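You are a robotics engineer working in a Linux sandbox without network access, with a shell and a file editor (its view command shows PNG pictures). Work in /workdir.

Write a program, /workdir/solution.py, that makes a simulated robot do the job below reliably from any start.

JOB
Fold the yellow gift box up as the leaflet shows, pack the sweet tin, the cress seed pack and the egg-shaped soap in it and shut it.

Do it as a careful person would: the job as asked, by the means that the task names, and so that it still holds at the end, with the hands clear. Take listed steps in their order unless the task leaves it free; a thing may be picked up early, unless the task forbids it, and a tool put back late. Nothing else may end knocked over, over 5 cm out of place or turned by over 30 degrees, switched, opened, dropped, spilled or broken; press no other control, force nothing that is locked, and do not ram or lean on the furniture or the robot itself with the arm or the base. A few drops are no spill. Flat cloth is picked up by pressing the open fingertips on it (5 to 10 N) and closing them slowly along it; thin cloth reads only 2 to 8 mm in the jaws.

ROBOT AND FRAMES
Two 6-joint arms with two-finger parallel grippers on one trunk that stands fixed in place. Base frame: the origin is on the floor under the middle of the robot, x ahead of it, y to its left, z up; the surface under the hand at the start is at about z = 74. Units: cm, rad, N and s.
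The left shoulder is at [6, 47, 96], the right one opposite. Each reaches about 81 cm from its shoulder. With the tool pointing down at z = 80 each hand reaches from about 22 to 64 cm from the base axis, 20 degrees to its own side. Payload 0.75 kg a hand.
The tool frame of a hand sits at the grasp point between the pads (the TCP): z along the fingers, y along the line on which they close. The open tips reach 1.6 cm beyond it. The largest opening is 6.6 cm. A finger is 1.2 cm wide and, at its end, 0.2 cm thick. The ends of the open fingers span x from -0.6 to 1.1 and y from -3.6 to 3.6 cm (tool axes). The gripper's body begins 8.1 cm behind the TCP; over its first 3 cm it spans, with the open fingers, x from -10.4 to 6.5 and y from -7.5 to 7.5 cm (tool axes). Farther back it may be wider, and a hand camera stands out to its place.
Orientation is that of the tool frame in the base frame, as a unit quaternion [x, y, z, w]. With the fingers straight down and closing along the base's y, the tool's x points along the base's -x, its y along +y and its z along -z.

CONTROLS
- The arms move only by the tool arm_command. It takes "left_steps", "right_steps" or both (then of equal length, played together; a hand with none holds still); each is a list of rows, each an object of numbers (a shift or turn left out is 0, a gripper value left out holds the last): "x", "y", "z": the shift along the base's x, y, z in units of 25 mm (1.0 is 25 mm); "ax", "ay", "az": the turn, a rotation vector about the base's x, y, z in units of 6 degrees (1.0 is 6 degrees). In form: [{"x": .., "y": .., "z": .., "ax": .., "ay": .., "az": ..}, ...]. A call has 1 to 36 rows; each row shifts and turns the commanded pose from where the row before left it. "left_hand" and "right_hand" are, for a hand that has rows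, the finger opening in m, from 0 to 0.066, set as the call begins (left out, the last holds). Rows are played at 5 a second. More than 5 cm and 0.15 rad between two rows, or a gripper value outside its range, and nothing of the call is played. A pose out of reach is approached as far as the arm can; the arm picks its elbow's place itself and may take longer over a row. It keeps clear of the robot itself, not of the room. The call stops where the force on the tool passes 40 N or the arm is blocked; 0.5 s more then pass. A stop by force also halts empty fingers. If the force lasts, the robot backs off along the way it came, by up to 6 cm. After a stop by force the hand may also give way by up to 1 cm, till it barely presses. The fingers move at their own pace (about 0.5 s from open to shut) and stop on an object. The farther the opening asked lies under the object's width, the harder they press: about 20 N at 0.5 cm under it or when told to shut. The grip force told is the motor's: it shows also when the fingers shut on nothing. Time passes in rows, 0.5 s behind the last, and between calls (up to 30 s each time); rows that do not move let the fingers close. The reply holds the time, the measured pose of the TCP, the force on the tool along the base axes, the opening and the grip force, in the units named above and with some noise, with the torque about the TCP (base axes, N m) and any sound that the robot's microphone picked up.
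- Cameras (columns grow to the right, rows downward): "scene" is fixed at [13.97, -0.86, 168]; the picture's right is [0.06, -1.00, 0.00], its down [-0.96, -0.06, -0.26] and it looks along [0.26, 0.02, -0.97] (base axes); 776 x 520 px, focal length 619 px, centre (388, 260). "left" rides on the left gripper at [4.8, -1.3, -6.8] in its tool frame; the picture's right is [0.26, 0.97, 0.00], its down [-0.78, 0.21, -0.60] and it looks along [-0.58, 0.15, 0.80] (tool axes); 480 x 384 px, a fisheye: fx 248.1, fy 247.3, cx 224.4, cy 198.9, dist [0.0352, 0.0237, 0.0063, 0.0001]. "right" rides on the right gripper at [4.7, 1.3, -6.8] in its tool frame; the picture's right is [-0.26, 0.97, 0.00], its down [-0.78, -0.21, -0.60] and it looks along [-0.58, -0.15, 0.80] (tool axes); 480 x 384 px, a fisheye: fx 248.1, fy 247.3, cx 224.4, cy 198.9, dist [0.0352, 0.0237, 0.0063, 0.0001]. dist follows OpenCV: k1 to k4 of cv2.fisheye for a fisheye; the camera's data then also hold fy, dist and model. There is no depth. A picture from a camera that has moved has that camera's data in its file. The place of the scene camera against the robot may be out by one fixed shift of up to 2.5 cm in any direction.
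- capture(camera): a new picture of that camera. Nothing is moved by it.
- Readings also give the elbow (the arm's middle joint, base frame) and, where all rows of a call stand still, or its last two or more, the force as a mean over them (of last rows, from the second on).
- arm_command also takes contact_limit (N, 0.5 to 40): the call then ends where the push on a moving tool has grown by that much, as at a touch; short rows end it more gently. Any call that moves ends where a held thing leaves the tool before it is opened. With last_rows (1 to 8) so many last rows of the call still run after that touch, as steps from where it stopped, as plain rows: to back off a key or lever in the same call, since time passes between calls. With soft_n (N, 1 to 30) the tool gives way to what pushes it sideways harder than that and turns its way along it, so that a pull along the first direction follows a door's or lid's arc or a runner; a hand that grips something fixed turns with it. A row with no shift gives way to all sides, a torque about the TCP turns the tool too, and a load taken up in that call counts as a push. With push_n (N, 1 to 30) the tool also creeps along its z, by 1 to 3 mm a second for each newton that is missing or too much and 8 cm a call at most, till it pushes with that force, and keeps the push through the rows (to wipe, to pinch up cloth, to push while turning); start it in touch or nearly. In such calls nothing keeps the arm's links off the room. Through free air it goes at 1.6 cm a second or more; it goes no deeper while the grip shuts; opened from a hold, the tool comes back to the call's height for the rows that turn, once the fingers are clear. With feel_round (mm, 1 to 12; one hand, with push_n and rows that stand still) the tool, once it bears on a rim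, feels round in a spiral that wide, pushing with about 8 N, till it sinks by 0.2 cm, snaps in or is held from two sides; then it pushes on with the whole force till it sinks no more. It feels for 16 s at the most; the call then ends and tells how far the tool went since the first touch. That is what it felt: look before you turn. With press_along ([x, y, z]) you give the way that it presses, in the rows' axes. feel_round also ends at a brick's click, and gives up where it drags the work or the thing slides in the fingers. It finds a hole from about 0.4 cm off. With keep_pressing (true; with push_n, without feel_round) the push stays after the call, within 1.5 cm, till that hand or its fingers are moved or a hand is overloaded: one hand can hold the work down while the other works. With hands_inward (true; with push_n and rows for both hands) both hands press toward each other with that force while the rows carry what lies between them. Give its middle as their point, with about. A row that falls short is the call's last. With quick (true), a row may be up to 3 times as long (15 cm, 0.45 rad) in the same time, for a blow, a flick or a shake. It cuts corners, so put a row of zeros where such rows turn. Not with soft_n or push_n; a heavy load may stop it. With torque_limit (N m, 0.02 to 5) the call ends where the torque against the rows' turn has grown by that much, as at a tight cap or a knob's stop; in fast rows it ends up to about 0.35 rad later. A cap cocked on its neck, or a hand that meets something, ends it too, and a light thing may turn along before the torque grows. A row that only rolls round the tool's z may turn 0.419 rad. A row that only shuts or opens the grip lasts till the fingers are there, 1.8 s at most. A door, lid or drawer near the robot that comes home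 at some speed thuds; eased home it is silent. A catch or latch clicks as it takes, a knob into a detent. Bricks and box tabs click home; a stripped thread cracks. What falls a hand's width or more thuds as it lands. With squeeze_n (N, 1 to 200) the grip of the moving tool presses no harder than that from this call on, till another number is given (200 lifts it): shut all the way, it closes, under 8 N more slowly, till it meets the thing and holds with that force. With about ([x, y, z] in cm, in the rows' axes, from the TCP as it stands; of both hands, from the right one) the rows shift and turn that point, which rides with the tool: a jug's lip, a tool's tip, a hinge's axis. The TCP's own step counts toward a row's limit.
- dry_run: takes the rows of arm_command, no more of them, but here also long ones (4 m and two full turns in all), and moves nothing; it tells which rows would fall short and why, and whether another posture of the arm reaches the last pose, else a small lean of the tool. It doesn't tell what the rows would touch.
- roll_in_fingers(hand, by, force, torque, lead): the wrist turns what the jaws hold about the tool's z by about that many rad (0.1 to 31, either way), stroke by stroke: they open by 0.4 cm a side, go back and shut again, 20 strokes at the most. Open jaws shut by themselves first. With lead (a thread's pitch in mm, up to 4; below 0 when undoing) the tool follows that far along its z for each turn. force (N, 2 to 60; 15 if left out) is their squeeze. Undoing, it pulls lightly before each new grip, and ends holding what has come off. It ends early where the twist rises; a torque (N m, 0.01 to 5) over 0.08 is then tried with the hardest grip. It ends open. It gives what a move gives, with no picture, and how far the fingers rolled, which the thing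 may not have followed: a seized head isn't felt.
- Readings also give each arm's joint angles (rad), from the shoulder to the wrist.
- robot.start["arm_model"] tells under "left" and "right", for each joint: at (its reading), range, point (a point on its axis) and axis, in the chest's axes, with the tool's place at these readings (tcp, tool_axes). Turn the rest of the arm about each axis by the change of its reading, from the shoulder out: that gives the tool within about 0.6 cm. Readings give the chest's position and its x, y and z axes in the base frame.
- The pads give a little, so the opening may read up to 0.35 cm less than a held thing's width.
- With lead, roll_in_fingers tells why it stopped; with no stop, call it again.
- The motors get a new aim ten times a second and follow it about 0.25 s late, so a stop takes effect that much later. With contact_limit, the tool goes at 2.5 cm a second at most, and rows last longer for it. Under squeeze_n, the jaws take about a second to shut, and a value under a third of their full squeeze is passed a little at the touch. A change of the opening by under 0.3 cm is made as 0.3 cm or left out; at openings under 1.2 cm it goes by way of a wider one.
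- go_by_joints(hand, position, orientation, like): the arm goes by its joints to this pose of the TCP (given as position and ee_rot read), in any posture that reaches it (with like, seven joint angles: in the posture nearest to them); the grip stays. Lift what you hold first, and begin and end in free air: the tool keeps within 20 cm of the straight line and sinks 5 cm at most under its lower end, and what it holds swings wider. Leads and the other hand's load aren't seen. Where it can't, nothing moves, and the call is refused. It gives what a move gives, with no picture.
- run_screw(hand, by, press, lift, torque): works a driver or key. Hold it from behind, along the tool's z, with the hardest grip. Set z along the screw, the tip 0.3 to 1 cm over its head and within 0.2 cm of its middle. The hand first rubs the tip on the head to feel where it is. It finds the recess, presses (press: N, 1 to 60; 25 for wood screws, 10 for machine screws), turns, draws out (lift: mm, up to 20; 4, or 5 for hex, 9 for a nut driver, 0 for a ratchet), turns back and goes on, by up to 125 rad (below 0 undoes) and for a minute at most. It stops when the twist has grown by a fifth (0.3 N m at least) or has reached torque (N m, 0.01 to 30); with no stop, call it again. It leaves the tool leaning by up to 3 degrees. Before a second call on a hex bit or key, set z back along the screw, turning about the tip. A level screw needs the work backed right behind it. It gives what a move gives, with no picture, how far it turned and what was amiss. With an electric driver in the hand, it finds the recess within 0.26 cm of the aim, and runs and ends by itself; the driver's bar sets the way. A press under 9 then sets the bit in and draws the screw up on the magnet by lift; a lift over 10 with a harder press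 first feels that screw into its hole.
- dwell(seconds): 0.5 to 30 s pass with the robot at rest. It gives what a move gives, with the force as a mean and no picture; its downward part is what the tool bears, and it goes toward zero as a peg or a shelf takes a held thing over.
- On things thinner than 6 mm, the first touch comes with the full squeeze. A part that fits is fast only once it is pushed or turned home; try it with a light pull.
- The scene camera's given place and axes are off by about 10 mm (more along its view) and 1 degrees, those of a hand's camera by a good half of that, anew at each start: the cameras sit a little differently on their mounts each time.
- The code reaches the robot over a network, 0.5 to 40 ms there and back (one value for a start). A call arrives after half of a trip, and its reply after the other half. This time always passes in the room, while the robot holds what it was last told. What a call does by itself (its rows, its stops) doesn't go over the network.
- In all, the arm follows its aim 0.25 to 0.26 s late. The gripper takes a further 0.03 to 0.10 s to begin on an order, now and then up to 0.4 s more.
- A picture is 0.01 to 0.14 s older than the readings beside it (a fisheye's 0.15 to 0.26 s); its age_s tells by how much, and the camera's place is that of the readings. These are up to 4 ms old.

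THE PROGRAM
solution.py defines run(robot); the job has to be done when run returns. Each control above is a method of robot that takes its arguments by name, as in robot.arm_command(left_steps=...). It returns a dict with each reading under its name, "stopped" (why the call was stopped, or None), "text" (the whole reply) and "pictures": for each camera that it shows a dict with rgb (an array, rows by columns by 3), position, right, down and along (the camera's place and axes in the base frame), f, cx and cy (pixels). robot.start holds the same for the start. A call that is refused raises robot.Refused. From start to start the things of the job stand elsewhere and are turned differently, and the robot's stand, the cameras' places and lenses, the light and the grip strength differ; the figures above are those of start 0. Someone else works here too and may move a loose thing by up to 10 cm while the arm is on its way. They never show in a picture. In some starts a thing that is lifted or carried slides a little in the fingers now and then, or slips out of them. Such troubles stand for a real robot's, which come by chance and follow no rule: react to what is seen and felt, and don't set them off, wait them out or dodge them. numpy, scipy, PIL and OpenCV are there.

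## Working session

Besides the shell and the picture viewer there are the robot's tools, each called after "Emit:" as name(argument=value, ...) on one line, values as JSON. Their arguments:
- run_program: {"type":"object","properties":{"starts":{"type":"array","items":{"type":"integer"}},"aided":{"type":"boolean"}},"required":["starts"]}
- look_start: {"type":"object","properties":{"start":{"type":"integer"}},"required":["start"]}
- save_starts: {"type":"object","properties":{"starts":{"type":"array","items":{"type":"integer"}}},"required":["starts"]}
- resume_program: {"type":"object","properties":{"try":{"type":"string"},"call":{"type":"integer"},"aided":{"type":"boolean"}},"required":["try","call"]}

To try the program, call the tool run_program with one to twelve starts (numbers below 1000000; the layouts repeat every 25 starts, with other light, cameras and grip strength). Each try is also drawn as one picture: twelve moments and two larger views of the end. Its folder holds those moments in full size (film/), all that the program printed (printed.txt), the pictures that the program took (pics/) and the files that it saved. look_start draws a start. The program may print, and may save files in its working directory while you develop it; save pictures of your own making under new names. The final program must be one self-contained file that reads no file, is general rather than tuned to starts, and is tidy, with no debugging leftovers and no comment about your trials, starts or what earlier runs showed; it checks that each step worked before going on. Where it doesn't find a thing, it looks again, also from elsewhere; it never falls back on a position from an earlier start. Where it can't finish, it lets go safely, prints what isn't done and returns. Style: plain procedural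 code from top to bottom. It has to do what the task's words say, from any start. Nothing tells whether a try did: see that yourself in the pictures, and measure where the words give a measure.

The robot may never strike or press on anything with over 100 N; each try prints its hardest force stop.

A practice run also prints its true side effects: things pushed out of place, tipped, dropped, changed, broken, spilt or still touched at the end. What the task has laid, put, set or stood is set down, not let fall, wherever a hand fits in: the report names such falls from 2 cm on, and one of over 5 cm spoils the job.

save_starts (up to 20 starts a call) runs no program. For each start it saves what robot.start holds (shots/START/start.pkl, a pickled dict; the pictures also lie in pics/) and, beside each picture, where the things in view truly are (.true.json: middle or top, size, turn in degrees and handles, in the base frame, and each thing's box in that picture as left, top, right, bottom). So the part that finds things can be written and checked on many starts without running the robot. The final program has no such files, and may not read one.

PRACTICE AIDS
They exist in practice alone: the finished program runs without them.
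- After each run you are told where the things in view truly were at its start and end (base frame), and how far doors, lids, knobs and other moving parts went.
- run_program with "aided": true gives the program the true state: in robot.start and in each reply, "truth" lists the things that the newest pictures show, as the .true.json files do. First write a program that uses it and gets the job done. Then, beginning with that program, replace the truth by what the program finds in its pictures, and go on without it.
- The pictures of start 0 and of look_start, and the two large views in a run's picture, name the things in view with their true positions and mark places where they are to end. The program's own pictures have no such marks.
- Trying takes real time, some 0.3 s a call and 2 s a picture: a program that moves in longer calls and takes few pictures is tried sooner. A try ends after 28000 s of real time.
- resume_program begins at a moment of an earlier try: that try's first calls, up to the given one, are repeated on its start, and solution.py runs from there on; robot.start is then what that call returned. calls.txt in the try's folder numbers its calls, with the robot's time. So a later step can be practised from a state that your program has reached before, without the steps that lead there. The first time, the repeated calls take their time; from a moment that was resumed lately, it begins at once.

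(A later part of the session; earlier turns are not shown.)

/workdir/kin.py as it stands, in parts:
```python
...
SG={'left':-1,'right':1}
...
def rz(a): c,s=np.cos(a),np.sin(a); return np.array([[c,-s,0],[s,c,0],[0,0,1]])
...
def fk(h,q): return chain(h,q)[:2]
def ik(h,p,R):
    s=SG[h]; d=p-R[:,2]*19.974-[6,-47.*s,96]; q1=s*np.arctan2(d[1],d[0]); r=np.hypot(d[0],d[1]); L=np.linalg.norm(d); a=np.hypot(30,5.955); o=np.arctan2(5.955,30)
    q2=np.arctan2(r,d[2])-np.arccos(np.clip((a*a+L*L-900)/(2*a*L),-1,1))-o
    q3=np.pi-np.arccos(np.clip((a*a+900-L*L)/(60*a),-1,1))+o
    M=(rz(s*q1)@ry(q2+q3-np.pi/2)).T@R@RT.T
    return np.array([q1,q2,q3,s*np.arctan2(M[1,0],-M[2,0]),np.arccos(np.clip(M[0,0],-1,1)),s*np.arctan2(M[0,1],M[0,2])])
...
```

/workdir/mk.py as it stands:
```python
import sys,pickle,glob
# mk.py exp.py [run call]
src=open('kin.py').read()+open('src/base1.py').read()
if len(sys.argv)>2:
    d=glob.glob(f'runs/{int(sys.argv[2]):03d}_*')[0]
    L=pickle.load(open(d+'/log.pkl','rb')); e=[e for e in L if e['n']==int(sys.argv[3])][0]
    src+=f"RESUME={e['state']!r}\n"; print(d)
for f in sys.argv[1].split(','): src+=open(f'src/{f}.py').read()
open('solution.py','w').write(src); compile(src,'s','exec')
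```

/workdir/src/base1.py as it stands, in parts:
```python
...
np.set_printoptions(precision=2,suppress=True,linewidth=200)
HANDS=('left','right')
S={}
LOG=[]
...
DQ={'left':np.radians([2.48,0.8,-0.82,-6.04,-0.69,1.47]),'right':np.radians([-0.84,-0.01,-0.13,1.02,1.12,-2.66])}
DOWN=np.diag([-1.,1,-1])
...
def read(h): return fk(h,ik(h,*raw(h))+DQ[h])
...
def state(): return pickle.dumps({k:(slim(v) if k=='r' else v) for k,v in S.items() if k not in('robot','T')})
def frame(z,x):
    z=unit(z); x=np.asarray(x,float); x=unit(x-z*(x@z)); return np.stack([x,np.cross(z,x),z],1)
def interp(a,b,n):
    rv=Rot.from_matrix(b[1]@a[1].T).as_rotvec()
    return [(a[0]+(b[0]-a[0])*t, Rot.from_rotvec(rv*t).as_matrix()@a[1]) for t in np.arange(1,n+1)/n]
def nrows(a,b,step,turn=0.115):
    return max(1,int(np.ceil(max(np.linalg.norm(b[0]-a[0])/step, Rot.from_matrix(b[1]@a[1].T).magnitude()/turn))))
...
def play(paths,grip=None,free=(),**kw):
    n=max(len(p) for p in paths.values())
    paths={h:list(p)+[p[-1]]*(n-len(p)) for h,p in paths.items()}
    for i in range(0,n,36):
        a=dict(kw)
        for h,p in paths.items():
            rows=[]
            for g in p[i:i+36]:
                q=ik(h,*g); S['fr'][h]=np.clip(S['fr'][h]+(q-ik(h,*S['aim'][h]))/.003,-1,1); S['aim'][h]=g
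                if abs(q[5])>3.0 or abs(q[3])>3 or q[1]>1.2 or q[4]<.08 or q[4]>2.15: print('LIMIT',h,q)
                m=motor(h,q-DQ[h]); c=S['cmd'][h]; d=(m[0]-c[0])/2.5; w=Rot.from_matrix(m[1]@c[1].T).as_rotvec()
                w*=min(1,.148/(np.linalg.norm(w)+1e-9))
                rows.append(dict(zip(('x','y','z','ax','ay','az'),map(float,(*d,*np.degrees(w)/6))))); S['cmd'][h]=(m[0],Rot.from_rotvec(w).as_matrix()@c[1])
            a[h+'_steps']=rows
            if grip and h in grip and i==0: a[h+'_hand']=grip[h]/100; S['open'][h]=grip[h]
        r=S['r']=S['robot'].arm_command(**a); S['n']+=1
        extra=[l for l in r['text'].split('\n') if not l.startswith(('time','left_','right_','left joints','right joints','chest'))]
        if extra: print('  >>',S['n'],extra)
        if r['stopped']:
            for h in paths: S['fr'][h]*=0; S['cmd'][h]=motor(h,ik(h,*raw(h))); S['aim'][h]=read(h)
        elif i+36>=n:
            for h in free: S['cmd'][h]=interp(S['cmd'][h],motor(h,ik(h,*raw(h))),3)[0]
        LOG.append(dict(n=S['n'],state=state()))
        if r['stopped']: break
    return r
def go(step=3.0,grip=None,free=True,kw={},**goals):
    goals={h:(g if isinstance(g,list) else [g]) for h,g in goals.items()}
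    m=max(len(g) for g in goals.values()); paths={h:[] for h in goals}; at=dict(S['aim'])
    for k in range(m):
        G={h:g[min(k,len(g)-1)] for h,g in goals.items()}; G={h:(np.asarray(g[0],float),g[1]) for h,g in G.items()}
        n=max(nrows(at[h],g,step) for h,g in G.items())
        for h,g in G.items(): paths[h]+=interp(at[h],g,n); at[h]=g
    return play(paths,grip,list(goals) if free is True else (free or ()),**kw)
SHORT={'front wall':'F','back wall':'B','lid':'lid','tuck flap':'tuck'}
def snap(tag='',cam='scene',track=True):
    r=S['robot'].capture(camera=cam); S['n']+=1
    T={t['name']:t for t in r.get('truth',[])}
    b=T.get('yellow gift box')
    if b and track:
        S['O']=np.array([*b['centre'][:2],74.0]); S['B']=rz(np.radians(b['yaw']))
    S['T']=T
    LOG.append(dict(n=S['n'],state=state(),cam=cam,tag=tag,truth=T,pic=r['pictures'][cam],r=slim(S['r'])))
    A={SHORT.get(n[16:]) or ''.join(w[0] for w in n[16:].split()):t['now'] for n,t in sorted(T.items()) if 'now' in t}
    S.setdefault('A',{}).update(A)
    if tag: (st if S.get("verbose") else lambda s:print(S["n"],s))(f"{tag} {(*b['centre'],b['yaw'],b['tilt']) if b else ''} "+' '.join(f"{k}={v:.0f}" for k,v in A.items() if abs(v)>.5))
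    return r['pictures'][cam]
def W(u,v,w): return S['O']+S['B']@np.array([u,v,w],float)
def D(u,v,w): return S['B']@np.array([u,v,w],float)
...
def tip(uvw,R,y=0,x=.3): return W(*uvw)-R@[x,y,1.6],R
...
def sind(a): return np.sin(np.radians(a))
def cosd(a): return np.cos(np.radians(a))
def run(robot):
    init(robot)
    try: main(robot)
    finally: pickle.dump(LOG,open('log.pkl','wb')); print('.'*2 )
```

```bash
cd /workdir && cat geo.py && ls src runs && cat mos.py
```

```text
import numpy as np, cv2
from scipy.spatial.transform import Rotation as Rot
def camR(p): return np.stack([p['right'],p['down'],p['along']],1)
def proj_c(p,X):
    if 'dist' in p:
        r=np.hypot(X[...,0],X[...,1])+1e-12; th=np.arctan2(r,X[...,2]); k=p['dist']; t2=th*th
        d=th*(1+t2*(k[0]+t2*(k[1]+t2*(k[2]+t2*k[3]))))/r
        return np.stack([p['cx']+p['f']*d*X[...,0],p['cy']+p['fy']*d*X[...,1]],-1)
    return np.stack([p['cx']+p['f']*X[...,0]/X[...,2],p['cy']+p['f']*X[...,1]/X[...,2]],-1)
def proj(p,X,pose=None):
    c,R=pose if pose is not None else (p['position'],camR(p))
    return proj_c(p,(X-c)@R)
def rect(p,O,B,ur,vr,s,pose=None,z=0.2):
    u,v=np.meshgrid(np.arange(ur[0],ur[1],1/s),np.arange(vr[1],vr[0],-1/s))
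    X=O+np.stack([u,v,u*0+z],-1)@B.T
    q=proj(p,X,pose).astype(np.float32)
    return cv2.remap(p['rgb'],q[...,0],q[...,1],cv2.INTER_CUBIC)
from scipy.optimize import least_squares
from scipy.ndimage import map_coordinates
HALF=[(0,-9.15),(.55,-9.3),(.93,-9.7),(1.06,-10.21),(8.34,-10.21),(8.4,-10.05),(10.7,-9.97),(12.95,-8.65),(12.97,-5.7),(12.6,-5.3),(12.7,-5.13),(13.77,-5.13),(13.8,-4.85),(19.27,-4.57),(19.27,4.57),(13.8,4.85),(13.77,5.13),(12.7,5.13),(12.6,5.3),(12.97,5.7),(12.95,8.65),(10.7,9.97),(8.4,10.05),(7.8,10.4),(9.2,11.05),(10.7,12.5),(12.0,14.5),(12.1,15.3),(12.1,18.35),(7.8,19.9),(7.8,20.26),(7.33,20.26),(7.33,22.8),(7.1,23.75),(6.65,24.35),(6.0,24.8),(5.1,24.97),(0,24.97)]
def outline(half=HALF,ds=0.4):
    P=np.array(list(half)+[(-u,v) for u,v in half[-2:0:-1]]); pts=[];tan=[];seg=[]
    for i,(a,b) in enumerate(zip(P,np.roll(P,-1,0))):
        l=np.linalg.norm(b-a)
        if l<0.62: continue
        n=max(1,int(l/ds))
        for t in (np.arange(n)+.5)/n: pts.append(a+(b-a)*t); tan.append((b-a)/l); seg.append(i)
    pts=np.array(pts);tan=np.array(tan)
    return np.c_[pts,np.full(len(pts),.18)],np.c_[tan[:,1],-tan[:,0],np.zeros(len(pts))],np.array(seg)
def yellow(rgb):
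    a=rgb.astype(np.float32); m=(a[...,0]+a[...,1])/2
    return (m-a[...,2])/(cv2.dilate(m,np.ones((3,3)))+20), m
def find_edges(p,Y,M,X,N,pose,rad):
    q=proj(p,X,pose); T=np.cross([0,0,1.],N); t=proj(p,X+T*.05,pose)-q; t/=np.linalg.norm(t,axis=1)[:,None]+1e-9
    n=np.c_[t[:,1],-t[:,0]]; n*=np.sign(np.sum(n*(proj(p,X+N*.05,pose)-q),1))[:,None]
    s=np.arange(-rad-3,rad+3.01,.5); Q=q[:,None]+n[:,None]*s[None,:,None]
    y=map_coordinates(Y,[Q[...,1],Q[...,0]],order=1,cval=np.nan); m=map_coordinates(M,[Q[...,1],Q[...,0]],order=1,cval=0)
    g=y[:,4:-8]-y[:,8:-4]
    ok=(y[:,:-12]>.5)&(y[:,12:]<.48)&(m[:,12:]>75)&(m[:,:-12]>60)
    g=np.where(ok,g,0); g=np.nan_to_num(g)
    k=np.argmax(g,1); i=np.arange(len(k)); good=(g[i,k]>.05)&(k>0)&(k<g.shape[1]-1)
    k=np.clip(k,1,g.shape[1]-2); a,b,c=g[i,k-1],g[i,k],g[i,k+1]
    off=s[6:-6][k]+.25*(a-c)/(a-2*b+c-1e-9)
    good&=((X-pose[0])@pose[1])[:,2]>0.5
    return q+n*off[:,None],n,good
def fitcam(p,O,B,pose=None,rads=(30,20,12,6,4,3),half=HALF):
    P,N,seg=outline(half); X=O+P@B.T; N=N@B.T; Y,M=yellow(p['rgb'])
    c0,R0=p['position'],camR(p); x=np.zeros(6)
    if pose is not None: c0,R0=pose
    mk=lambda x:(c0+x[:3],Rot.from_rotvec(x[3:]).as_matrix()@R0)
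    for rad in rads:
        e,n,good=find_edges(p,Y,M,X,N,mk(x),rad)
        f=lambda x:np.r_[np.sum((proj(p,X[good],mk(x))-e[good])*n[good],1)/(rad/5),x[:3]/1.5,x[3:]/.08]
        r=least_squares(f,x,loss='cauchy'); x=r.x
    res=r.fun[:-6]*rad/5
    return mk(x),x,good,res,np.linalg.inv(r.jac.T@r.jac)
runs:
002_start1
004_start17
005_start17
006_start17
007_start17
008_start17
009_start17
010_start17
011_start17
012_start17

src:
base0.py
base1.py
e2.py
e3.py
e4.py
e5.py
e6.py
e7.py
import sys,glob
from PIL import Image, ImageDraw
# mos.py out cols scale crop(x0,y0,x1,y1 or -) files...
out,cols,sc,crop=sys.argv[1],int(sys.argv[2]),float(sys.argv[3]),sys.argv[4]
ims=[]
for f in sys.argv[5:]:
    a=Image.open(f).convert('RGB')
    if crop!='-' and (a.width>500 or crop.startswith('h')): a=a.crop(tuple(map(int,crop.lstrip('h').split(','))))
    a=a.resize((int(a.width*sc),int(a.height*sc)),Image.LANCZOS); ImageDraw.Draw(a).text((3,3),f.split('/')[-1],fill=(255,0,0)); ims.append(a)
w=max(a.width for a in ims);h=max(a.height for a in ims)
M=Image.new('RGB',(w*cols,h*((len(ims)+cols-1)//cols)))
for i,a in enumerate(ims): M.paste(a,(w*(i%cols),h*(i//cols)))
M.save(out)
```

```bash
cd /workdir && cat src/e5.py src/e6.py src/e7.py; ls runs/012_start17 runs/012_start17/*| head -60; ls start0 start0/pics; cat t3.py t4.py
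```

```text
def main(robot):
    go(left=([30,30,100],DOWN),right=([34,-30,100],DOWN))
    snap('a')
    RL=frame(D(sind(30),0,-cosd(30)),D(-1,0,0))
    go(left=tip((-6,0,3),RL),grip={'left':6.6}); snap('above')
    go(left=tip((-6,0,1.5),RL))
    go(left=tip((-6,0,-.5),RL),step=.5,free=0); snap('press',track=0)
    go(left=tip((-6,5,-.5),RL),step=.7,free=0); snap('drag')
    RR=frame(D(0,sind(20),-cosd(20)),D(1,0,0))
    y=3.3*np.sign(RR[:,1]@D(0,-1,0)); S['y']={'right':y}
    go(right=tip((7,-11,4),RR,y));  go(right=tip((7,-11,1.5),RR,y))
    for w in (.6,.3,0,-.3):
        go(right=tip((7,-11,w),RR,y),step=1,free=0); st(f'w{w}')
    for v in (-10.5,-10,-9.5,-9):
        go(right=tip((7,v,-.1),RR,y),step=.5,free=0); snap(f'v{v}',cam='right',track=0)
    for a in (5,10,20,30,45,60):
        go(right=tip((7,-5.11-4.2*cosd(a),4.2*sind(a)),RR,y),step=.5,free=0); snap(f'a{a}',cam='right',track=0)
    go(right=tip((7,-11,4),RR,y),step=.5,free=0);
    snap('end'); robot.dwell(seconds=10); snap('later')
def main(robot):
    snap('a')
    RL=frame(D(sind(30),0,-cosd(30)),D(-1,0,0))
    RR=frame(D(-sind(20),0,-cosd(20)),D(0,-1,0))
    y=3.3*np.sign(RR[:,1]@D(1,0,0)); S['y']={'right':y}
    for tilt in (3,12,40,58):
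        go(left=[(S['aim']['left'][0]+[0,0,3],RL),tip((-3,0,2),RL)]); snap(); go(left=tip((-3.3,0,-1.2),RL),step=.5,free=0); snap(f'held {tilt}')
        v=2.2
        RR=frame(D(-sind(tilt),0,-cosd(tilt)),D(0,-1,0))
        go(right=tip((20.5,v,4),RR,y));  go(right=tip((20.5,v,1.5),RR,y))
        w0=.2*sind(tilt)-.2
        go(right=[tip((19.9,v,w0),RR,y),tip((17,v,w0-.1),RR,y)],step=.4,free=0); snap('in',cam='right',track=0)
        for w in (.2,.5,.7,1,1.4,2):
            go(right=[tip((17-w*.5,v,w0+w),RR,y)],step=.2,free=0); snap(f'up{w}',cam='right',track=0)
            if tipnow('right',y)[2]>.4 and S['A']['row']+S['A']['riw']<1: break
        go(right=tip((19,v,4),RR,y)); snap('out')
        if S['A']['row']+S['A']['riw']>3: break
    go(right=tip((23,v,4),RR,y)); snap('out')
def main(robot):
    RL=frame(D(sind(40),0,-cosd(40)),D(-1,0,0))
    y=S['y']['right']
    go(left=[(S['aim']['left'][0]+[0,0,3],S['aim']['left'][1]),tip((-7,0,2),RL)]); go(left=tip((-7,0,-.6),RL),step=.5,free=0)
    RR=frame(D(-sind(55),0,-cosd(55)),D(0,-1,0))
    def at(a,r=8): return tip((8.56+r*cosd(a),0,r*sind(a)),RR,y)
    last=15
    for a,back,r in ((45,15,8),(70,15,8),(100,20,8),(125,20,7),(145,20,5),(165,20,5)):
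        go(right=[at(b,r if b>80 else 8) for b in np.linspace(last,a,10)],free=0); snap(f'a{a}',track=0)
        if 'row' not in str(S['T']): snap('   ',cam='left',track=0)
        go(right=[at(b,r if b>80 else 8) for b in np.linspace(a,back,10)],free=0); snap('  back',track=0); last=back
        if a in(100,165): robot.dwell(seconds=15); S['n']+=1; snap('  later',track=0)
runs/012_start17/calls.txt
runs/012_start17/film.png
runs/012_start17/log.pkl
runs/012_start17/printed.txt
runs/012_start17/solution.py

runs/012_start17:
calls.txt
film
film.png
log.pkl
pics
printed.txt
solution.py

runs/012_start17/film:
00_10s.png
01_26s.png
02_40s.png
03_55s.png
04_69s.png
05_77s.png
06_83s.png
07_103s.png
08_106s.png
09_114s.png
10_119s.png
11_135s.png

runs/012_start17/pics:
108_right.json
108_right.png
113_scene.json
113_scene.png
114_left.json
114_left.png
116_scene.json
116_scene.png
118_scene.json
118_scene.png
119_left.json
119_left.png
121_scene.json
121_scene.png
123_scene.json
123_scene.png
124_left.json
124_left.png
126_scene.json
126_scene.png
129_scene.json
129_scene.png
131_scene.json
131_scene.png
132_left.json
132_left.png
134_scene.json
134_scene.png
136_scene.json
136_scene.png
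start0:
pics

start0/pics:
000_left.json
000_left.png
000_right.json
000_right.png
000_scene.json
000_scene.png
import pickle,sys
from geo import *
np.set_printoptions(precision=2,suppress=True,linewidth=200)
L,am=pickle.load(open(sys.argv[1]+'/log.pkl','rb'))
out=[];ims=[]
for e in L:
    if 'cam' not in e: continue
    b=e['truth'].get('yellow gift box')
    if b: O=np.array(b['centre'])-[0,0,.1];B=Rot.from_rotvec([0,0,np.radians(b['yaw'])]).as_matrix()
    h=e['cam']
    if h=='scene' or e['r']['time']>125: continue
    p=e['pic']; pose,x,good,res,C=fitcam(p,O,B)
    t=np.array(e['r'][h+'_position']);R=Rot.from_quat(e['r'][h+'_ee_rot']).as_matrix(); t=t+1.6*R[:,2]
    tt=pose[0]+pose[1]@camR(p).T@(t-p['position'])
    print(h[0],good.sum(),'%.2f'%np.median(abs(res)),'tip err',tt-t,'tool',R.T@(tt-t),'rot',np.degrees(x[3:]),'tool',np.degrees(R.T@x[3:]),np.array(e['r'][h+'_joint angles'])[[0,1,3,4,5,6]])
    out.append((e,pose,O,B,good,res,C))
    im=p['rgb'].copy(); P,N,_=outline()
    for q,g in zip(proj(p,O+P@B.T,pose),good): cv2.circle(im,tuple(np.round(q).astype(int).tolist()),1,(0,0,255) if g else (255,0,0),-1)
    ims.append(im)
pickle.dump((out,am),open('fit.pkl','wb'))
cv2.imwrite('pics/a.png',np.vstack([np.hstack(ims[i:i+4]) for i in (0,8,16)])[...,::-1])
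import pickle,sys
from geo import *; from kin import *
np.set_printoptions(precision=2,suppress=True,linewidth=200)
out,am=pickle.load(open('fit.pkl','rb'))
for h in SG:
    D=[]
    for e,pose,O,B,good,res,C in out:
        if e['cam']!=h or good.sum()<90: continue
        t=np.array(e['r'][h+'_position']);R=Rot.from_quat(e['r'][h+'_ee_rot']).as_matrix(); q=ik(h,t,R); p=e['pic']
        if len(D)<2: print('ik diff',(q-np.array(e['r'][h+'_joint angles'])[[0,1,3,4,5,6]])*1000, R.T@(p['position']-t), (R.T@camR(p)).T.ravel())
        D.append((q,R.T@(p['position']-t),R.T@camR(p),pose,np.linalg.cholesky(np.linalg.inv(C+np.diag([.04**2]*3+[.003**2]*3))).T,grav(h,q)))
    for wg in (1e-4,.02):
        def pred(x,d):
            q,c,Rc,pose,Wt,g=d; t,R=fk(h,q+x[:6]+x[12:]*g); return np.r_[t+R@(c+x[6:9])-pose[0],Rot.from_matrix(R@Rot.from_rotvec(x[9:12]).as_matrix()@Rc@pose[1].T).as_rotvec()]
        r=least_squares(lambda x:np.r_[np.concatenate([d[4]@pred(x,d) for d in D]),x[:6]/.05,x[6:9]/.8,x[9:12]/.012,x[12:]/wg],np.zeros(18),loss='soft_l1')
        x=r.x; print(h,'cost',r.cost,'dq',np.degrees(x[:6]),'mount',x[6:9],np.degrees(x[9:12]),'sag',np.degrees(x[12:]))
        E=np.array([pred(x,d)*[1,1,1,57,57,57] for d in D]); print(np.sqrt((E**2).mean(0)))
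        if wg>.01:
            for d,e_ in zip(D,E):
                t,R=fk(h,d[0]+x[:6]+x[12:]*d[5]); t0,R0=fk(h,d[0]); print(e_,'tip',t+1.6*R[:,2]-t0-1.6*R0[:,2],d[5])
```

View /workdir/start0/pics/000_scene.png

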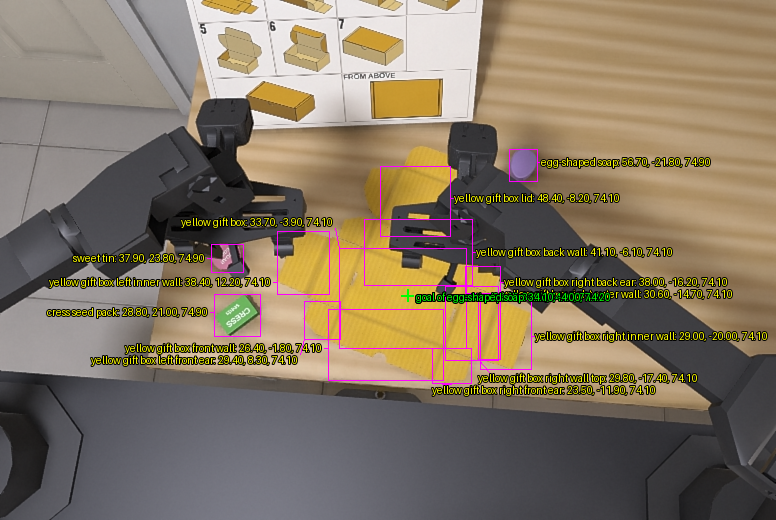

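```bash
cd /workdir && ls -lt pics | head -30; cat shots/0/pics/000_scene.true.json | head -c 7000; ls shots/0 shots/0/pics
```

```text
total 17796
-rw-r--r-- 1 agent agent 5584151 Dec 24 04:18 a.png
-rw-r--r-- 1 agent agent 1065093 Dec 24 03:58 leaf2.png
-rw-r--r-- 1 agent agent 1377599 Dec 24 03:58 leaf.png
-rw-r--r-- 1 agent agent 5031613 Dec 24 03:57 m1.png
-rw-r--r-- 1 agent agent 5148978 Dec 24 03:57 m0.png
{"time_s": 0.0, "things": [{"name": "yellow gift box", "centre": [33.7, -3.9, 74.1], "size": [17.1, 10.2, 0.2], "yaw": -106.0, "tilt": 0, "foot_top_z": [74.0, 74.2], "box": [339, 248, 466, 348]}, {"name": "sweet tin", "centre": [37.9, 23.8, 74.9], "size": [4.6, 4.6, 1.9], "yaw": 141.0, "tilt": 0, "foot_top_z": [74.0, 75.9], "box": [211, 244, 243, 272]}, {"name": "yellow gift box inside", "top": [34.1, -4.0, 74.2], "size": [13.2, 7.6], "yaw": -106.0}, {"name": "cress seed pack", "centre": [28.8, 21.0, 74.9], "size": [5.5, 3.6, 1.8], "yaw": 132.0, "tilt": 0, "foot_top_z": [74.0, 75.8], "box": [214, 294, 260, 336]}, {"name": "egg-shaped soap", "centre": [56.7, -21.8, 74.9], "size": [4.0, 5.4, 1.8], "yaw": 71.0, "tilt": 0, "foot_top_z": [74.0, 75.8], "box": [509, 149, 537, 181]}, {"name": "yellow gift box right outer wall", "centre": [30.6, -14.7, 74.1], "moves": "turns", "axis": [-0.96, 0.28, 0.0], "pivot": [31.3, -12.2, 74.1], "now": -0.0, "shut_open": [90.0, 0.0], "box": [445, 286, 498, 360]}, {"name": "yellow gift box back wall", "centre": [41.1, -6.1, 74.1], "moves": "turns", "axis": [-0.28, -0.96, 0.0], "pivot": [38.6, -5.4, 74.1], "now": -0.0, "shut_open": [90.0, 0.0], "box": [364, 219, 472, 285]}, {"name": "yellow gift box right back ear", "centre": [38.0, -16.2, 74.1], "handles": [[37.1, -17.7, 74.1]], "moves": "turns", "axis": [-0.96, 0.28, 0.0], "pivot":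 [38.8, -14.1, 74.1], "now": 0.0, "shut_open": [90.0, 0.0], "box": [465, 266, 500, 293]}, {"name": "yellow gift box right wall top", "centre": [29.8, -17.4, 74.1], "moves": "turns", "axis": [-0.96, 0.28, 0.0], "pivot": [29.8, -17.2, 74.1], "now": -0.0, "shut_open": [90.0, 0.0], "box": [478, 299, 500, 359]}, {"name": "yellow gift box front wall", "centre": [26.4, -1.8, 74.1], "moves": "turns", "axis": [0.28, 0.96, 0.0], "pivot": [28.8, -2.5, 74.1], "now": 0.0, "shut_open": [90.0, 0.0], "box": [328, 309, 443, 380]}, {"name": "yellow gift box right front ear", "centre": [23.5, -11.9, 74.1], "handles": [[23.4, -13.7, 74.1]], "moves": "turns", "axis": [-0.96, 0.28, 0.0], "pivot": [23.9, -9.8, 74.1], "now": -0.0, "shut_open": [90.0, 0.0], "box": [432, 348, 471, 383]}, {"name": "yellow gift box right inner wall", "centre": [29.0, -20.0, 74.1], "handles": [[28.5, -21.8, 74.1]], "moves": "turns", "axis": [-0.96, 0.28, 0.0], "pivot": [29.7, -17.6, 74.1], "now": -0.0, "shut_open": [90.0, 0.0], "box": [480, 300, 531, 369]}, {"name": "yellow gift box lid", "centre": [48.4, -8.2, 74.1], "moves": "turns", "axis": [-0.28, -0.96, 0.0], "pivot": [43.6, -6.8, 74.1], "now": -0.0, "shut_open": [90.0, 0.0], "box": [380, 166, 450, 236]}, {"name": "yellow gift box right lid wing", "centre": [45.8, -17.5, 74.1], "handles": [[46.4, -19.4, 74.1]], "moves": "turns", "axis": [-0.96, 0.28, 0.0], "pivot": [46.1, -15.6, 74.1], "now": 0.0, "shut_open": [90.0, 0.0]}, {"name": "yellow gift box left front ear", "centre": [29.4, 8.3, 74.1], "handles": [[30.3, 9.8, 74.1]], "moves": "turns", "axis": [0.96, -0.28, 0.0], "pivot": [28.6, 6.2, 74.1], "now": -0.0, "shut_open": [90.0, 0.0], "box": [304, 301, 340, 339]}, {"name": "yellow gift box left inner wall", "centre": [38.4, 12.2, 74.1], "handles": [[38.9, 13.9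, 74.1]], "moves": "turns", "axis": [0.96, -0.28, 0.0], "pivot": [37.7, 9.8, 74.1], "now": -0.0, "shut_open": [90.0, 0.0], "box": [277, 231, 329, 294]}]}shots/0:
pics
start.pkl

shots/0/pics:
000_left.json
000_left.png
000_left.true.json
000_right.json
000_right.png
000_right.true.json
000_scene.json
000_scene.png
000_scene.true.json
```

View /workdir/pics/leaf2.png

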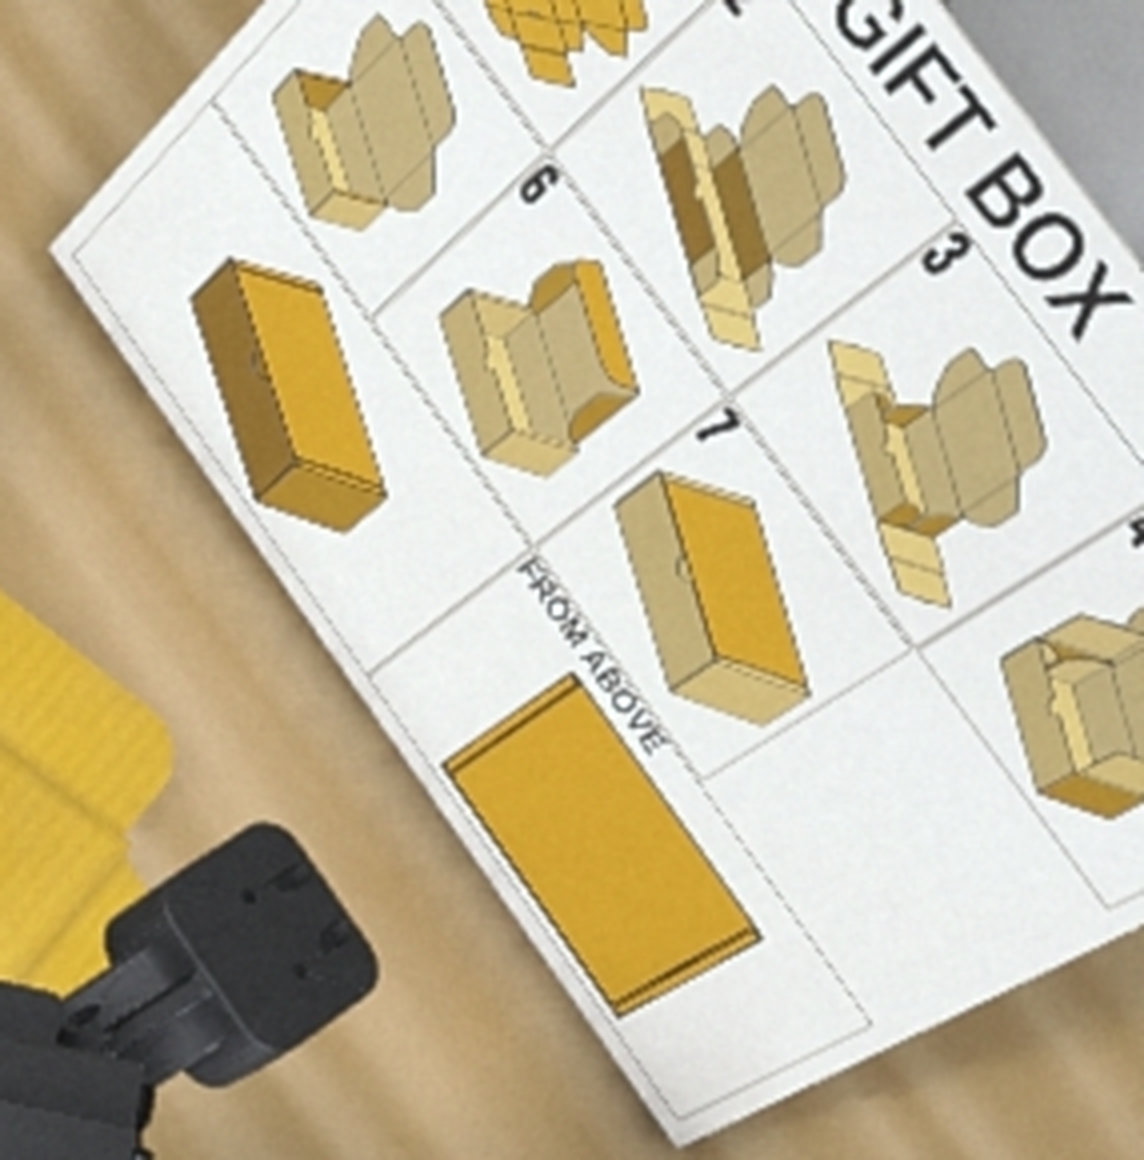

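View /workdir/runs/012_start17/film.png

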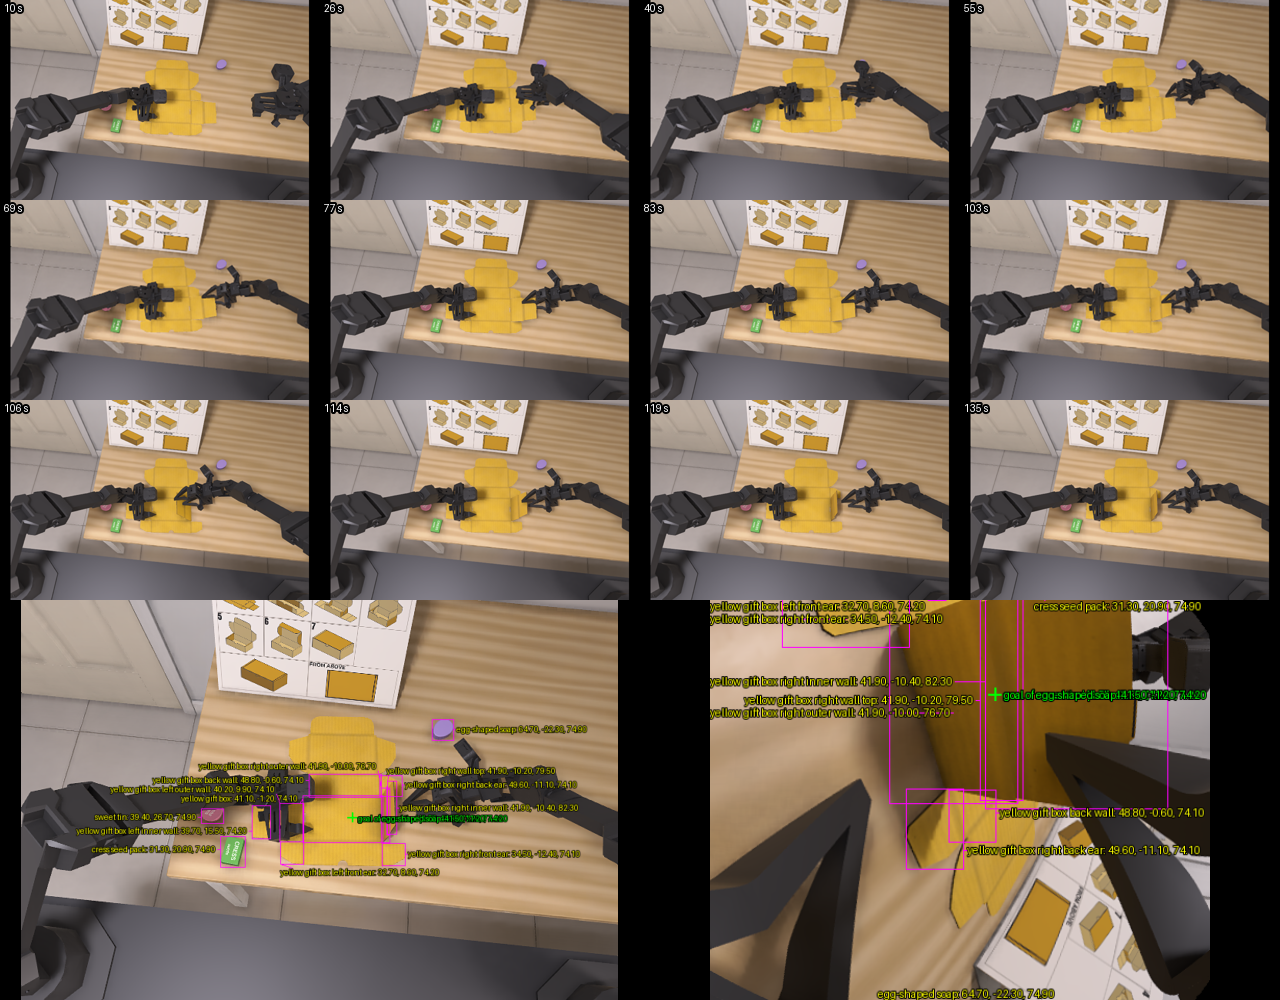

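```bash
cd /workdir && cat > src/box.py <<'EOF'
def mirrored(half): return list(half)+[(-u,v) for u,v in half[::-1] if u]
PANELS={'base':(None,None,0,mirrored([(8.56,-5.11),(8.56,5.11)])),
 'F':('base',(0,-1),5.11,mirrored([(0,-9.15),(.55,-9.3),(.93,-9.7),(1.06,-10.21),(8.34,-10.21),(8.34,-5.11)])),
 'B':('base',(0,1),5.11,mirrored([(8.34,5.11),(8.34,10.29)])),
 'lid':('B',(0,1),10.29,mirrored([(7.79,10.29),(7.79,20.26)])),
 'tuck':('lid',(0,1),20.26,mirrored([(7.33,20.26),(7.33,22.8),(7.1,23.75),(6.65,24.35),(6.0,24.8),(5.1,24.97)]))}
for n,s in (('l',-1),('r',1)):
    m=lambda P,t=1:[(s*u,t*v) for u,v in P][::s*t]
    ear=[(8.34,5.3),(12.6,5.3),(12.97,5.7),(12.95,8.65),(10.7,9.97),(8.34,10.05)]
    PANELS[n+'fe']=('F',(s,0),8.34,m(ear,-1)); PANELS[n+'be']=('B',(s,0),8.34,m(ear))
    PANELS[n+'ow']=('base',(s,0),8.56,m([(8.56,-5.13),(13.77,-5.13),(13.77,5.13),(8.56,5.13)]))
    PANELS[n+'wt']=(n+'ow',(s,0),13.77,m([(13.77,-4.85),(14.25,-4.85),(14.25,4.85),(13.77,4.85)]))
    PANELS[n+'iw']=(n+'wt',(s,0),14.25,m([(14.25,-4.85),(19.27,-4.57),(19.27,4.57),(14.25,4.85)]))
    PANELS[n+'lw']=('lid',(s,0),7.79,m([(7.79,10.4),(9.2,11.05),(10.7,12.5),(12.0,14.5),(12.1,15.3),(12.1,18.35),(7.79,19.9)]))
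def folded(A):
    T={}
    for n,(par,nv,d,P) in PANELS.items():
        if par is None: T[n]=(np.eye(3),np.array([0,0,.1])); continue
        o=np.array([*nv,0.]); R=Rot.from_rotvec(np.cross(o,[0,0,1.])*np.radians(A.get(n,0))).as_matrix(); Rp,tp=T[par]
        T[n]=(Rp@R,tp+Rp@(o*d-R@o*d))
    return {n:np.c_[PANELS[n][3],np.zeros(len(PANELS[n][3]))]@R.T+t for n,(R,t) in T.items()},T
EOF
cat > src/chk.py <<'EOF'
from scipy.spatial import ConvexHull, cKDTree
def cuboid(x,y,z): return np.array([(a,b,c) for a in x for b in y for c in z],float)
def hand_parts(h,o):
    P={}
    for s in (-1,1):
        P[f'finger{s}']=np.r_[cuboid((-.3,.9),(s*o/2,s*(o/2+.2)),(1.6,)),cuboid((-2,2.4),(s*o/2,s*(o/2+3)),(-5.3,-7.5))]
    P['rail']=cuboid((-3,3),(-7.5,7.5),(-7.5,-10)); P['d405']=cuboid((-10.4,-3),(-2.5,2.5),(-9.5,-14.5))
    c=1.3*SG[h]; P['cube']=cuboid((3,6.5),(c-1.8,c+1.8),(-6.6,-10)); P['body']=cuboid((-3,3),(-3,3),(-10,-22))
    return P
def edge_pts(V):
    H=ConvexHull(V); E={tuple(sorted((t[i],t[(i+1)%3]))) for t in H.simplices for i in range(3)}
    return np.concatenate([np.linspace(V[a],V[b],int(np.linalg.norm(V[a]-V[b])/.7)+2) for a,b in E]),H.equations
_HC={}
def hand_cloud(h,o):
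    k=(h,round(o,1))
    if k not in _HC: _HC[k]={n:edge_pts(V) for n,V in hand_parts(h,o).items()}
    return _HC[k]
WORST={}
def check(poses,opens):
    C={}
    def note(k,v,lim):
        if v<lim and v<WORST.get(k,1e9): WORST[k]=round(float(v),2)
    for h,(p,R) in poses.items():
        q=ik(h,p,R); note(h[0]+' q6',3.0-abs(q[5]),.12); note(h[0]+' q4',3.0-abs(q[3]),.12); note(h[0]+' q2',1.22-q[1],.08); note(h[0]+' q5lo',q[4],.25); note(h[0]+' q5hi',2.2-q[4],.1)
        note(h[0]+' reach',60.5-np.linalg.norm(p-R[:,2]*19.974-[6,-47.*SG[h],96]),3.5)
        C[h]={n:X@R.T+p for n,(X,_) in hand_cloud(h,opens[h]).items()}
        for n,X in C[h].items():
            if n[0]!='f': note(f'{h[0]} {n}-table',X[:,2].min()-74,2.2)
            note(f'{h[0]} {n}-trunk',np.hypot(np.maximum(X[:,0]-18,0),np.maximum(X[:,2]-83,0)).min(),2)
    if np.linalg.norm(poses['left'][0]-poses['right'][0])<30:
        for a,b in (HANDS,HANDS[::-1]):
            for n,X in C[a].items():
                Y=(X-poses[b][0])@poses[b][1]
                for m,(_,eq) in hand_cloud(b,opens[b]).items():
                    d=(Y@eq[:,:3].T+eq[:,3]).max(1).min()
                    if d<2 and d<WORST.get('hands',(9,))[0]: WORST['hands']=(round(float(d),1),a[0]+n,b[0]+m)
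def boxcheck(A,lim=.6):
    out=[]
    for n,P in folded(A)[0].items():
        P=P@S['B'].T+S['O']; c=P.mean(0); X=np.concatenate([np.linspace(a,b,12) for a,b in zip(P,np.roll(P,-1,0))]); X=np.concatenate([c+(X-c)*f for f in (1,.8,.6,.4,.2)])
        for h in HANDS:
            Y=(X-S['aim'][h][0])@S['aim'][h][1]
            for m,(_,eq) in hand_cloud(h,S['open'][h]).items():
                d=(Y@eq[:,:3].T+eq[:,3]).max(1).min()
                if d<lim and m[0]!='f': out.append(f'{h[0]}{m}-{n}:{d:.1f}')
    return out
EOF
cat > view.py <<'EOF'
# view.py run|mock n1 n2 ... : draws logged states (front, side, oblique)
import sys,pickle,glob,cv2
src=open('kin.py').read()+"HANDS=('left','right')\n"+open('src/box.py').read()+open('src/chk.py').read(); exec(src)
def draw(S,poses,az,el,size=380,sc=8):
    f=np.array([np.sin(az)*np.cos(el),np.cos(az)*np.cos(el),-np.sin(el)]); r=np.array([np.cos(az),-np.sin(az),0]); d=np.cross(f,r); M=np.stack([r,d,f],1)
    im=np.full((size,size,3),235,np.uint8); Z=np.full((size,size),1e9); yy,xx=np.mgrid[:size,:size]
    def poly(P,col,edge):
        Q=(P-[0,0,8])@M; n=np.cross(Q[1]-Q[0],Q[2]-Q[0]); n/=np.linalg.norm(n)+1e-12; q=Q[:,:2]*sc+size/2; qi=np.round(q*16).astype(np.int32)
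        m=np.zeros((size,size),np.uint8); cv2.fillPoly(m,[qi],1,shift=4)
        if edge: cv2.polylines(m,[qi],True,2,shift=4)
        z=Q[0,2]-(n[0]*(xx-q[0,0])+n[1]*(yy-q[0,1]))/sc/n[2] if abs(n[2])>.03 else np.full(Z.shape,Q[:,2].min())
        z=np.clip(z,Q[:,2].min(),Q[:,2].max()); k=(m>0)&(z<Z+(m==2)*.1); Z[k]=z[k]; im[k]=np.array(col)*(.5+.5*abs(n@[.3,.5,.81])); im[k&(m==2)]=(0,40,90)
    for n,P in folded(S.get('A',{}))[0].items(): poly(P,(40,200,250),1)
    for h,(p,R,o) in poses.items():
        for V in hand_parts(h,o).values():
            X=(V@R.T+p-S['O'])@S['B']
            for t in ConvexHull(V).simplices: poly(X[t],(200,130,110) if h=='left' else (120,170,110),0)
    return im
d=sys.argv[1]; L=pickle.load(open('log.pkl' if d=='mock' else glob.glob(f'runs/{int(d):03d}_*')[0]+'/log.pkl','rb')); cols=[]
for n in sys.argv[2:]:
    e=[e for e in L if str(e['n'])==n or e.get('tag')==n][0]; S=pickle.loads(e['state'])
    c=np.vstack([draw(S,e['poses'],*np.radians(v)) for v in ((0,0),(-90,0),(-25,50))]); cv2.putText(c,f"{e['n']} {e.get('tag','')}",(5,15),0,.5,(0,0,200)); cols.append(c)
cv2.imwrite('pics/v.png',np.hstack(cols))
EOF
cat > mock.py <<'EOF'
import numpy as np, solution as M
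from scipy.spatial.transform import Rotation as Rot
class R:
    Refused=RuntimeError; mock=True
    def __init__(s): s.start=s.reply({'left':(np.array([32.,13,102]),M.DOWN),'right':(np.array([33.,-10,99]),M.DOWN)})
    def reply(s,P=None):
        r=dict(text='',stopped=None,time=0)
        for h in M.HANDS:
            p,Q=P[h] if P else M.fk(h,M.ik(h,*M.S['aim'][h])-M.DQ[h])
            r.update({h+'_position':p,h+'_ee_rot':Rot.from_matrix(Q).as_quat(),h+'_wrist_force':np.zeros(3),h+'_width':6.6 if P else M.S['open'][h]})
        return r
    def arm_command(s,**k): return s.reply()
    def dwell(s,**k): return s.reply()
    def capture(s,camera):
        if 'O' not in M.S: M.S['O']=np.array([35.,-1,74]); M.S['B']=M.rz(np.radians(-86))
        return dict(pictures={camera:None})
M.run(R())
EOF
python3 - <<'EOF'
s=open('/workdir/src/base1.py').read()
s=s.replace("""                if abs(q[5])>3.0 or abs(q[3])>3 or q[1]>1.2 or q[4]<.08 or q[4]>2.15: print('LIMIT',h,q)\n""","")
s=s.replace("""    for i in range(0,n,36):
        a=dict(kw)
""","""    if getattr(S['robot'],'mock',0):
        for i in range(n): check({h:paths[h][i] if h in paths else S['aim'][h] for h in HANDS},{**S['open'],**(grip or {})})
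        if WORST: print('   CHK',S['n']+1,WORST); WORST.clear()
    for i in range(0,n,36):
        a=dict(kw)
""")
s=s.replace("if r['stopped']:\n            for h","if r['stopped'] or 'reach' in r['text']:\n            for h")
s=s.replace("LOG.append(dict(n=S['n'],state=state()","LOG.append(dict(n=S['n'],poses={h:(*read(h),S['r'][h+'_width']) for h in HANDS},state=state()")
s=s.replace("def snap(tag='',cam='scene',track=True):","def snap(tag='',cam='scene',track=True,**expect):")
a=s.index("    LOG.append(dict(n=S['n'],poses={h:(*read(h),S['r'][h+'_width']) for h in HANDS},state=state(),cam=cam"); b=s.index("\n",a)+1; line=s[a:b]; s=s[:a]+s[b:]
s=s.replace("    S.setdefault('A',{}).update(A)\n","""    old=dict(S.setdefault('A',{})); S['A'].update(A)
    if getattr(S['robot'],'mock',0):
        S['A'].update(expect); c=boxcheck(S['A'])
        if c: print('   BOX',c)
"""+line)
s=s.replace("for k,v in A.items() if abs(v)>.5","for k,v in A.items() if abs(v-old.get(k,0))>.7 or k in expect")
s+='''def wait(t): S['r']=S['robot'].dwell(seconds=t); S['n']+=1
'''
open('/workdir/src/base1.py','w').write(s)
s=open('/workdir/mk.py').read()
s=s.replace("open('src/base1.py').read()","open('src/base1.py').read()+open('src/box.py').read()+open('src/chk.py').read()")
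open('/workdir/mk.py','w').write(s)
EOF
cat > src/lib.py <<'EOF'
HAND={-1:'left',1:'right'}
def mv(s,goals,step=3.0,grip=None,free=0,**kw): return go(step=step,grip=None if grip is None else {HAND[s]:grip},free=free,kw=kw,**{HAND[s]:goals})
def lean(s,t,back=0,x=(0,1,0)): return frame(D(-s*sind(t)*cosd(back),sind(back),-cosd(t)*cosd(back)),D(*x))
def flat(s,t=40): return lean(s,t,x=(s,0,0))
def up(s,dw=3,du=0,dv=0):
    p,R=S['aim'][HAND[s]]; return (p+D(s*du,dv,dw),R)
def hold(s,u,v=0,t=40,o=6.6,via=()):
    R=flat(s,t); mv(s,[*via,tip((s*u,v,2),R)],grip=o,free=True); mv(s,tip((s*u,v,-.7),R),step=.6)
def drag(s,x,y,yaw=-90):
    O=np.array([x,y,74.]); B=rz(np.radians(yaw)); p,R=S['aim'][HAND[s]]; T=B@S['B'].T
    mv(s,(O+T@(p-S['O']),T@R),step=.7); S['O'],S['B']=O,B
def low(R,o=6.6): return -o/2*np.sign(R[2,1])
def scoop(s,R,edge,d,depth=2.6,via=()):
    e=np.array([*edge,0.]); d=np.array([*d,0.]); y=low(R); S['y']={HAND[s]:y}; Z=np.array([0,0,1.])
    mv(s,[*via,tip(e-d*1.3+Z*4,R,y),tip(e-d*1.3+Z*1.2,R,y)],grip=6.6,free=True)
    mv(s,[tip(e-d*.8-Z*.1,R,y),tip(e+d*depth-Z*.15,R,y)],step=.4)
    return y
def point(uvw,R,z): return W(*uvw)-R@[.25,0,z],R
EOF
cat > src/f1.py <<'EOF'
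def main(robot):
    go(left=([30,30,100],DOWN),right=([34,-30,100],DOWN))
    snap('a')
    hold(-1,5,-1,via=[tip((-10,0,12),flat(-1))]); drag(-1,38,-3); snap('dragged')
    R=lean(1,55)
    y=scoop(1,R,(12.1,16.8),(-1,0),via=[tip((22,0,16),flat(1,20)),tip((18,10,10),R)]); snap('in',cam='right')
    def at(a,u=9.5): return tip((u,5.11+11.7*cosd(a),11.7*sind(a)),Rot.from_rotvec(D(1,0,0)*np.radians(a*.6)).as_matrix()@R,y)
    for a0,a in ((0,15),(15,45),(45,90)):
        mv(1,[at(b) for b in np.linspace(a0,a,6)],step=1.5); snap(f'a{a}',B=a)
    mv(1,[at(b) for b in np.linspace(90,42,6)]+[at(42,18)]); snap('out',B=42)
    hold(-1,15.5,via=[up(-1)]); snap('held')
    R=lean(1,60)
    def at(a,r=11.7,u=12.1): return point((u,5.11+r*cosd(a),r*sind(a)),R,-1.3)
    mv(1,[at(22,u=17),at(22)],grip=0,free=True); snap('stick')
    for a0,a in ((22,83),(83,120),(120,145),(145,162)):
        mv(1,[at(b) for b in np.linspace(a0,a,8)],step=1.5); snap(f'b{a}',B=a+7)
    mv(1,[at(b) for b in np.linspace(162,70,10)]+[at(70,u=18)]); snap('rest',B=86)
EOF
python3 mk.py lib,f1 && python3 mock.py && python3 view.py mock a90 stick b120 b162
```

```text
  >> 1 ['']
2 a  
  >> 3 ['']
   CHK 4 {'l cube-table': 1.6}
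  >> 4 ['']
   CHK 5 {'l cube-table': 1.6}
  >> 5 ['']
6 dragged  
   CHK 7 {'l cube-table': 1.6, 'r q6': -0.12}
  >> 7 ['']
   CHK 8 {'l cube-table': 1.6, 'r rail-table': 1.63}
  >> 8 ['']
9 in  
   CHK 10 {'l cube-table': 1.6, 'r rail-table': 1.78}
  >> 10 ['']
11 a15  
   CHK 12 {'l cube-table': 1.6}
  >> 12 ['']
13 a45  
   CHK 14 {'l cube-table': 1.6}
  >> 14 ['']
   BOX ['lrail-llw:-1.2']
15 a90  
   CHK 16 {'l cube-table': 1.6}
  >> 16 ['']
17 out  
  >> 18 ['']
   CHK 19 {'l cube-table': 1.6}
  >> 19 ['']
20 held  
   CHK 21 {'l cube-table': 1.6, 'r rail-table': 0.99}
  >> 21 ['']
22 stick  
   CHK 23 {'l cube-table': 1.6, 'r rail-table': 0.99}
  >> 23 ['']
24 b83  
   CHK 25 {'l cube-table': 1.6}
  >> 25 ['']
26 b120  
   CHK 27 {'l cube-table': 1.6}
  >> 27 ['']
28 b145  
   CHK 29 {'l cube-table': 1.6, 'r rail-table': 0.22}
  >> 29 ['']
30 b162  
   CHK 31 {'l cube-table': 1.6, 'r rail-table': 0.22}
  >> 31 ['']
32 rest  
..
```

```bash
cd /workdir && python3 - <<'EOF'
s=open('/workdir/src/base1.py').read()
s=s.replace("if not l.startswith(('time'","if l and not l.startswith(('time'")
s=s.replace("""        n=max(nrows(at[h],g,step) for h,g in G.items())
        for h,g in G.items(): paths[h]+=interp(at[h],g,n); at[h]=g
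""","""        V={}
        for h,g in G.items():
            V[h]=[at[h],g]
            if Rot.from_matrix(g[1]@at[h][1].T).magnitude()>1:
                qa,qb=ik(h,*at[h]),ik(h,*g); V[h]=[(at[h][0]+(g[0]-at[h][0])*t,fk(h,qa+(qb-qa)*t)[1]) for t in np.linspace(0,1,5)]
        n=max((len(v)-1)*max(nrows(a,b,step) for a,b in zip(v,v[1:])) for v in V.values())
        if max(map(len,V.values()))>2: n+=-n%4
        for h,v in V.items():
            for a,b in zip(v,v[1:]): paths[h]+=interp(a,b,n//(len(v)-1))
            at[h]=G[h]
""")
open('/workdir/src/base1.py','w').write(s)
s=open('/workdir/src/f1.py').read()
s=s.replace("hold(-1,5,-1,via","hold(-1,6.3,-2,o=5,via").replace("lean(1,60)","lean(1,50)")
open('/workdir/src/f1.py','w').write(s)
s=open('/workdir/src/chk.py').read()
s=s.replace("-74,2.2)","-74,1.5)")
open('/workdir/src/chk.py','w').write(s)
EOF
python3 mk.py lib,f1 && python3 mock.py | grep -B1 -E "CHK|BOX"; python3 view.py mock a90 stick b120 b162
```

```text
14 a45  
   BOX ['lrail-llw:-0.4']
```

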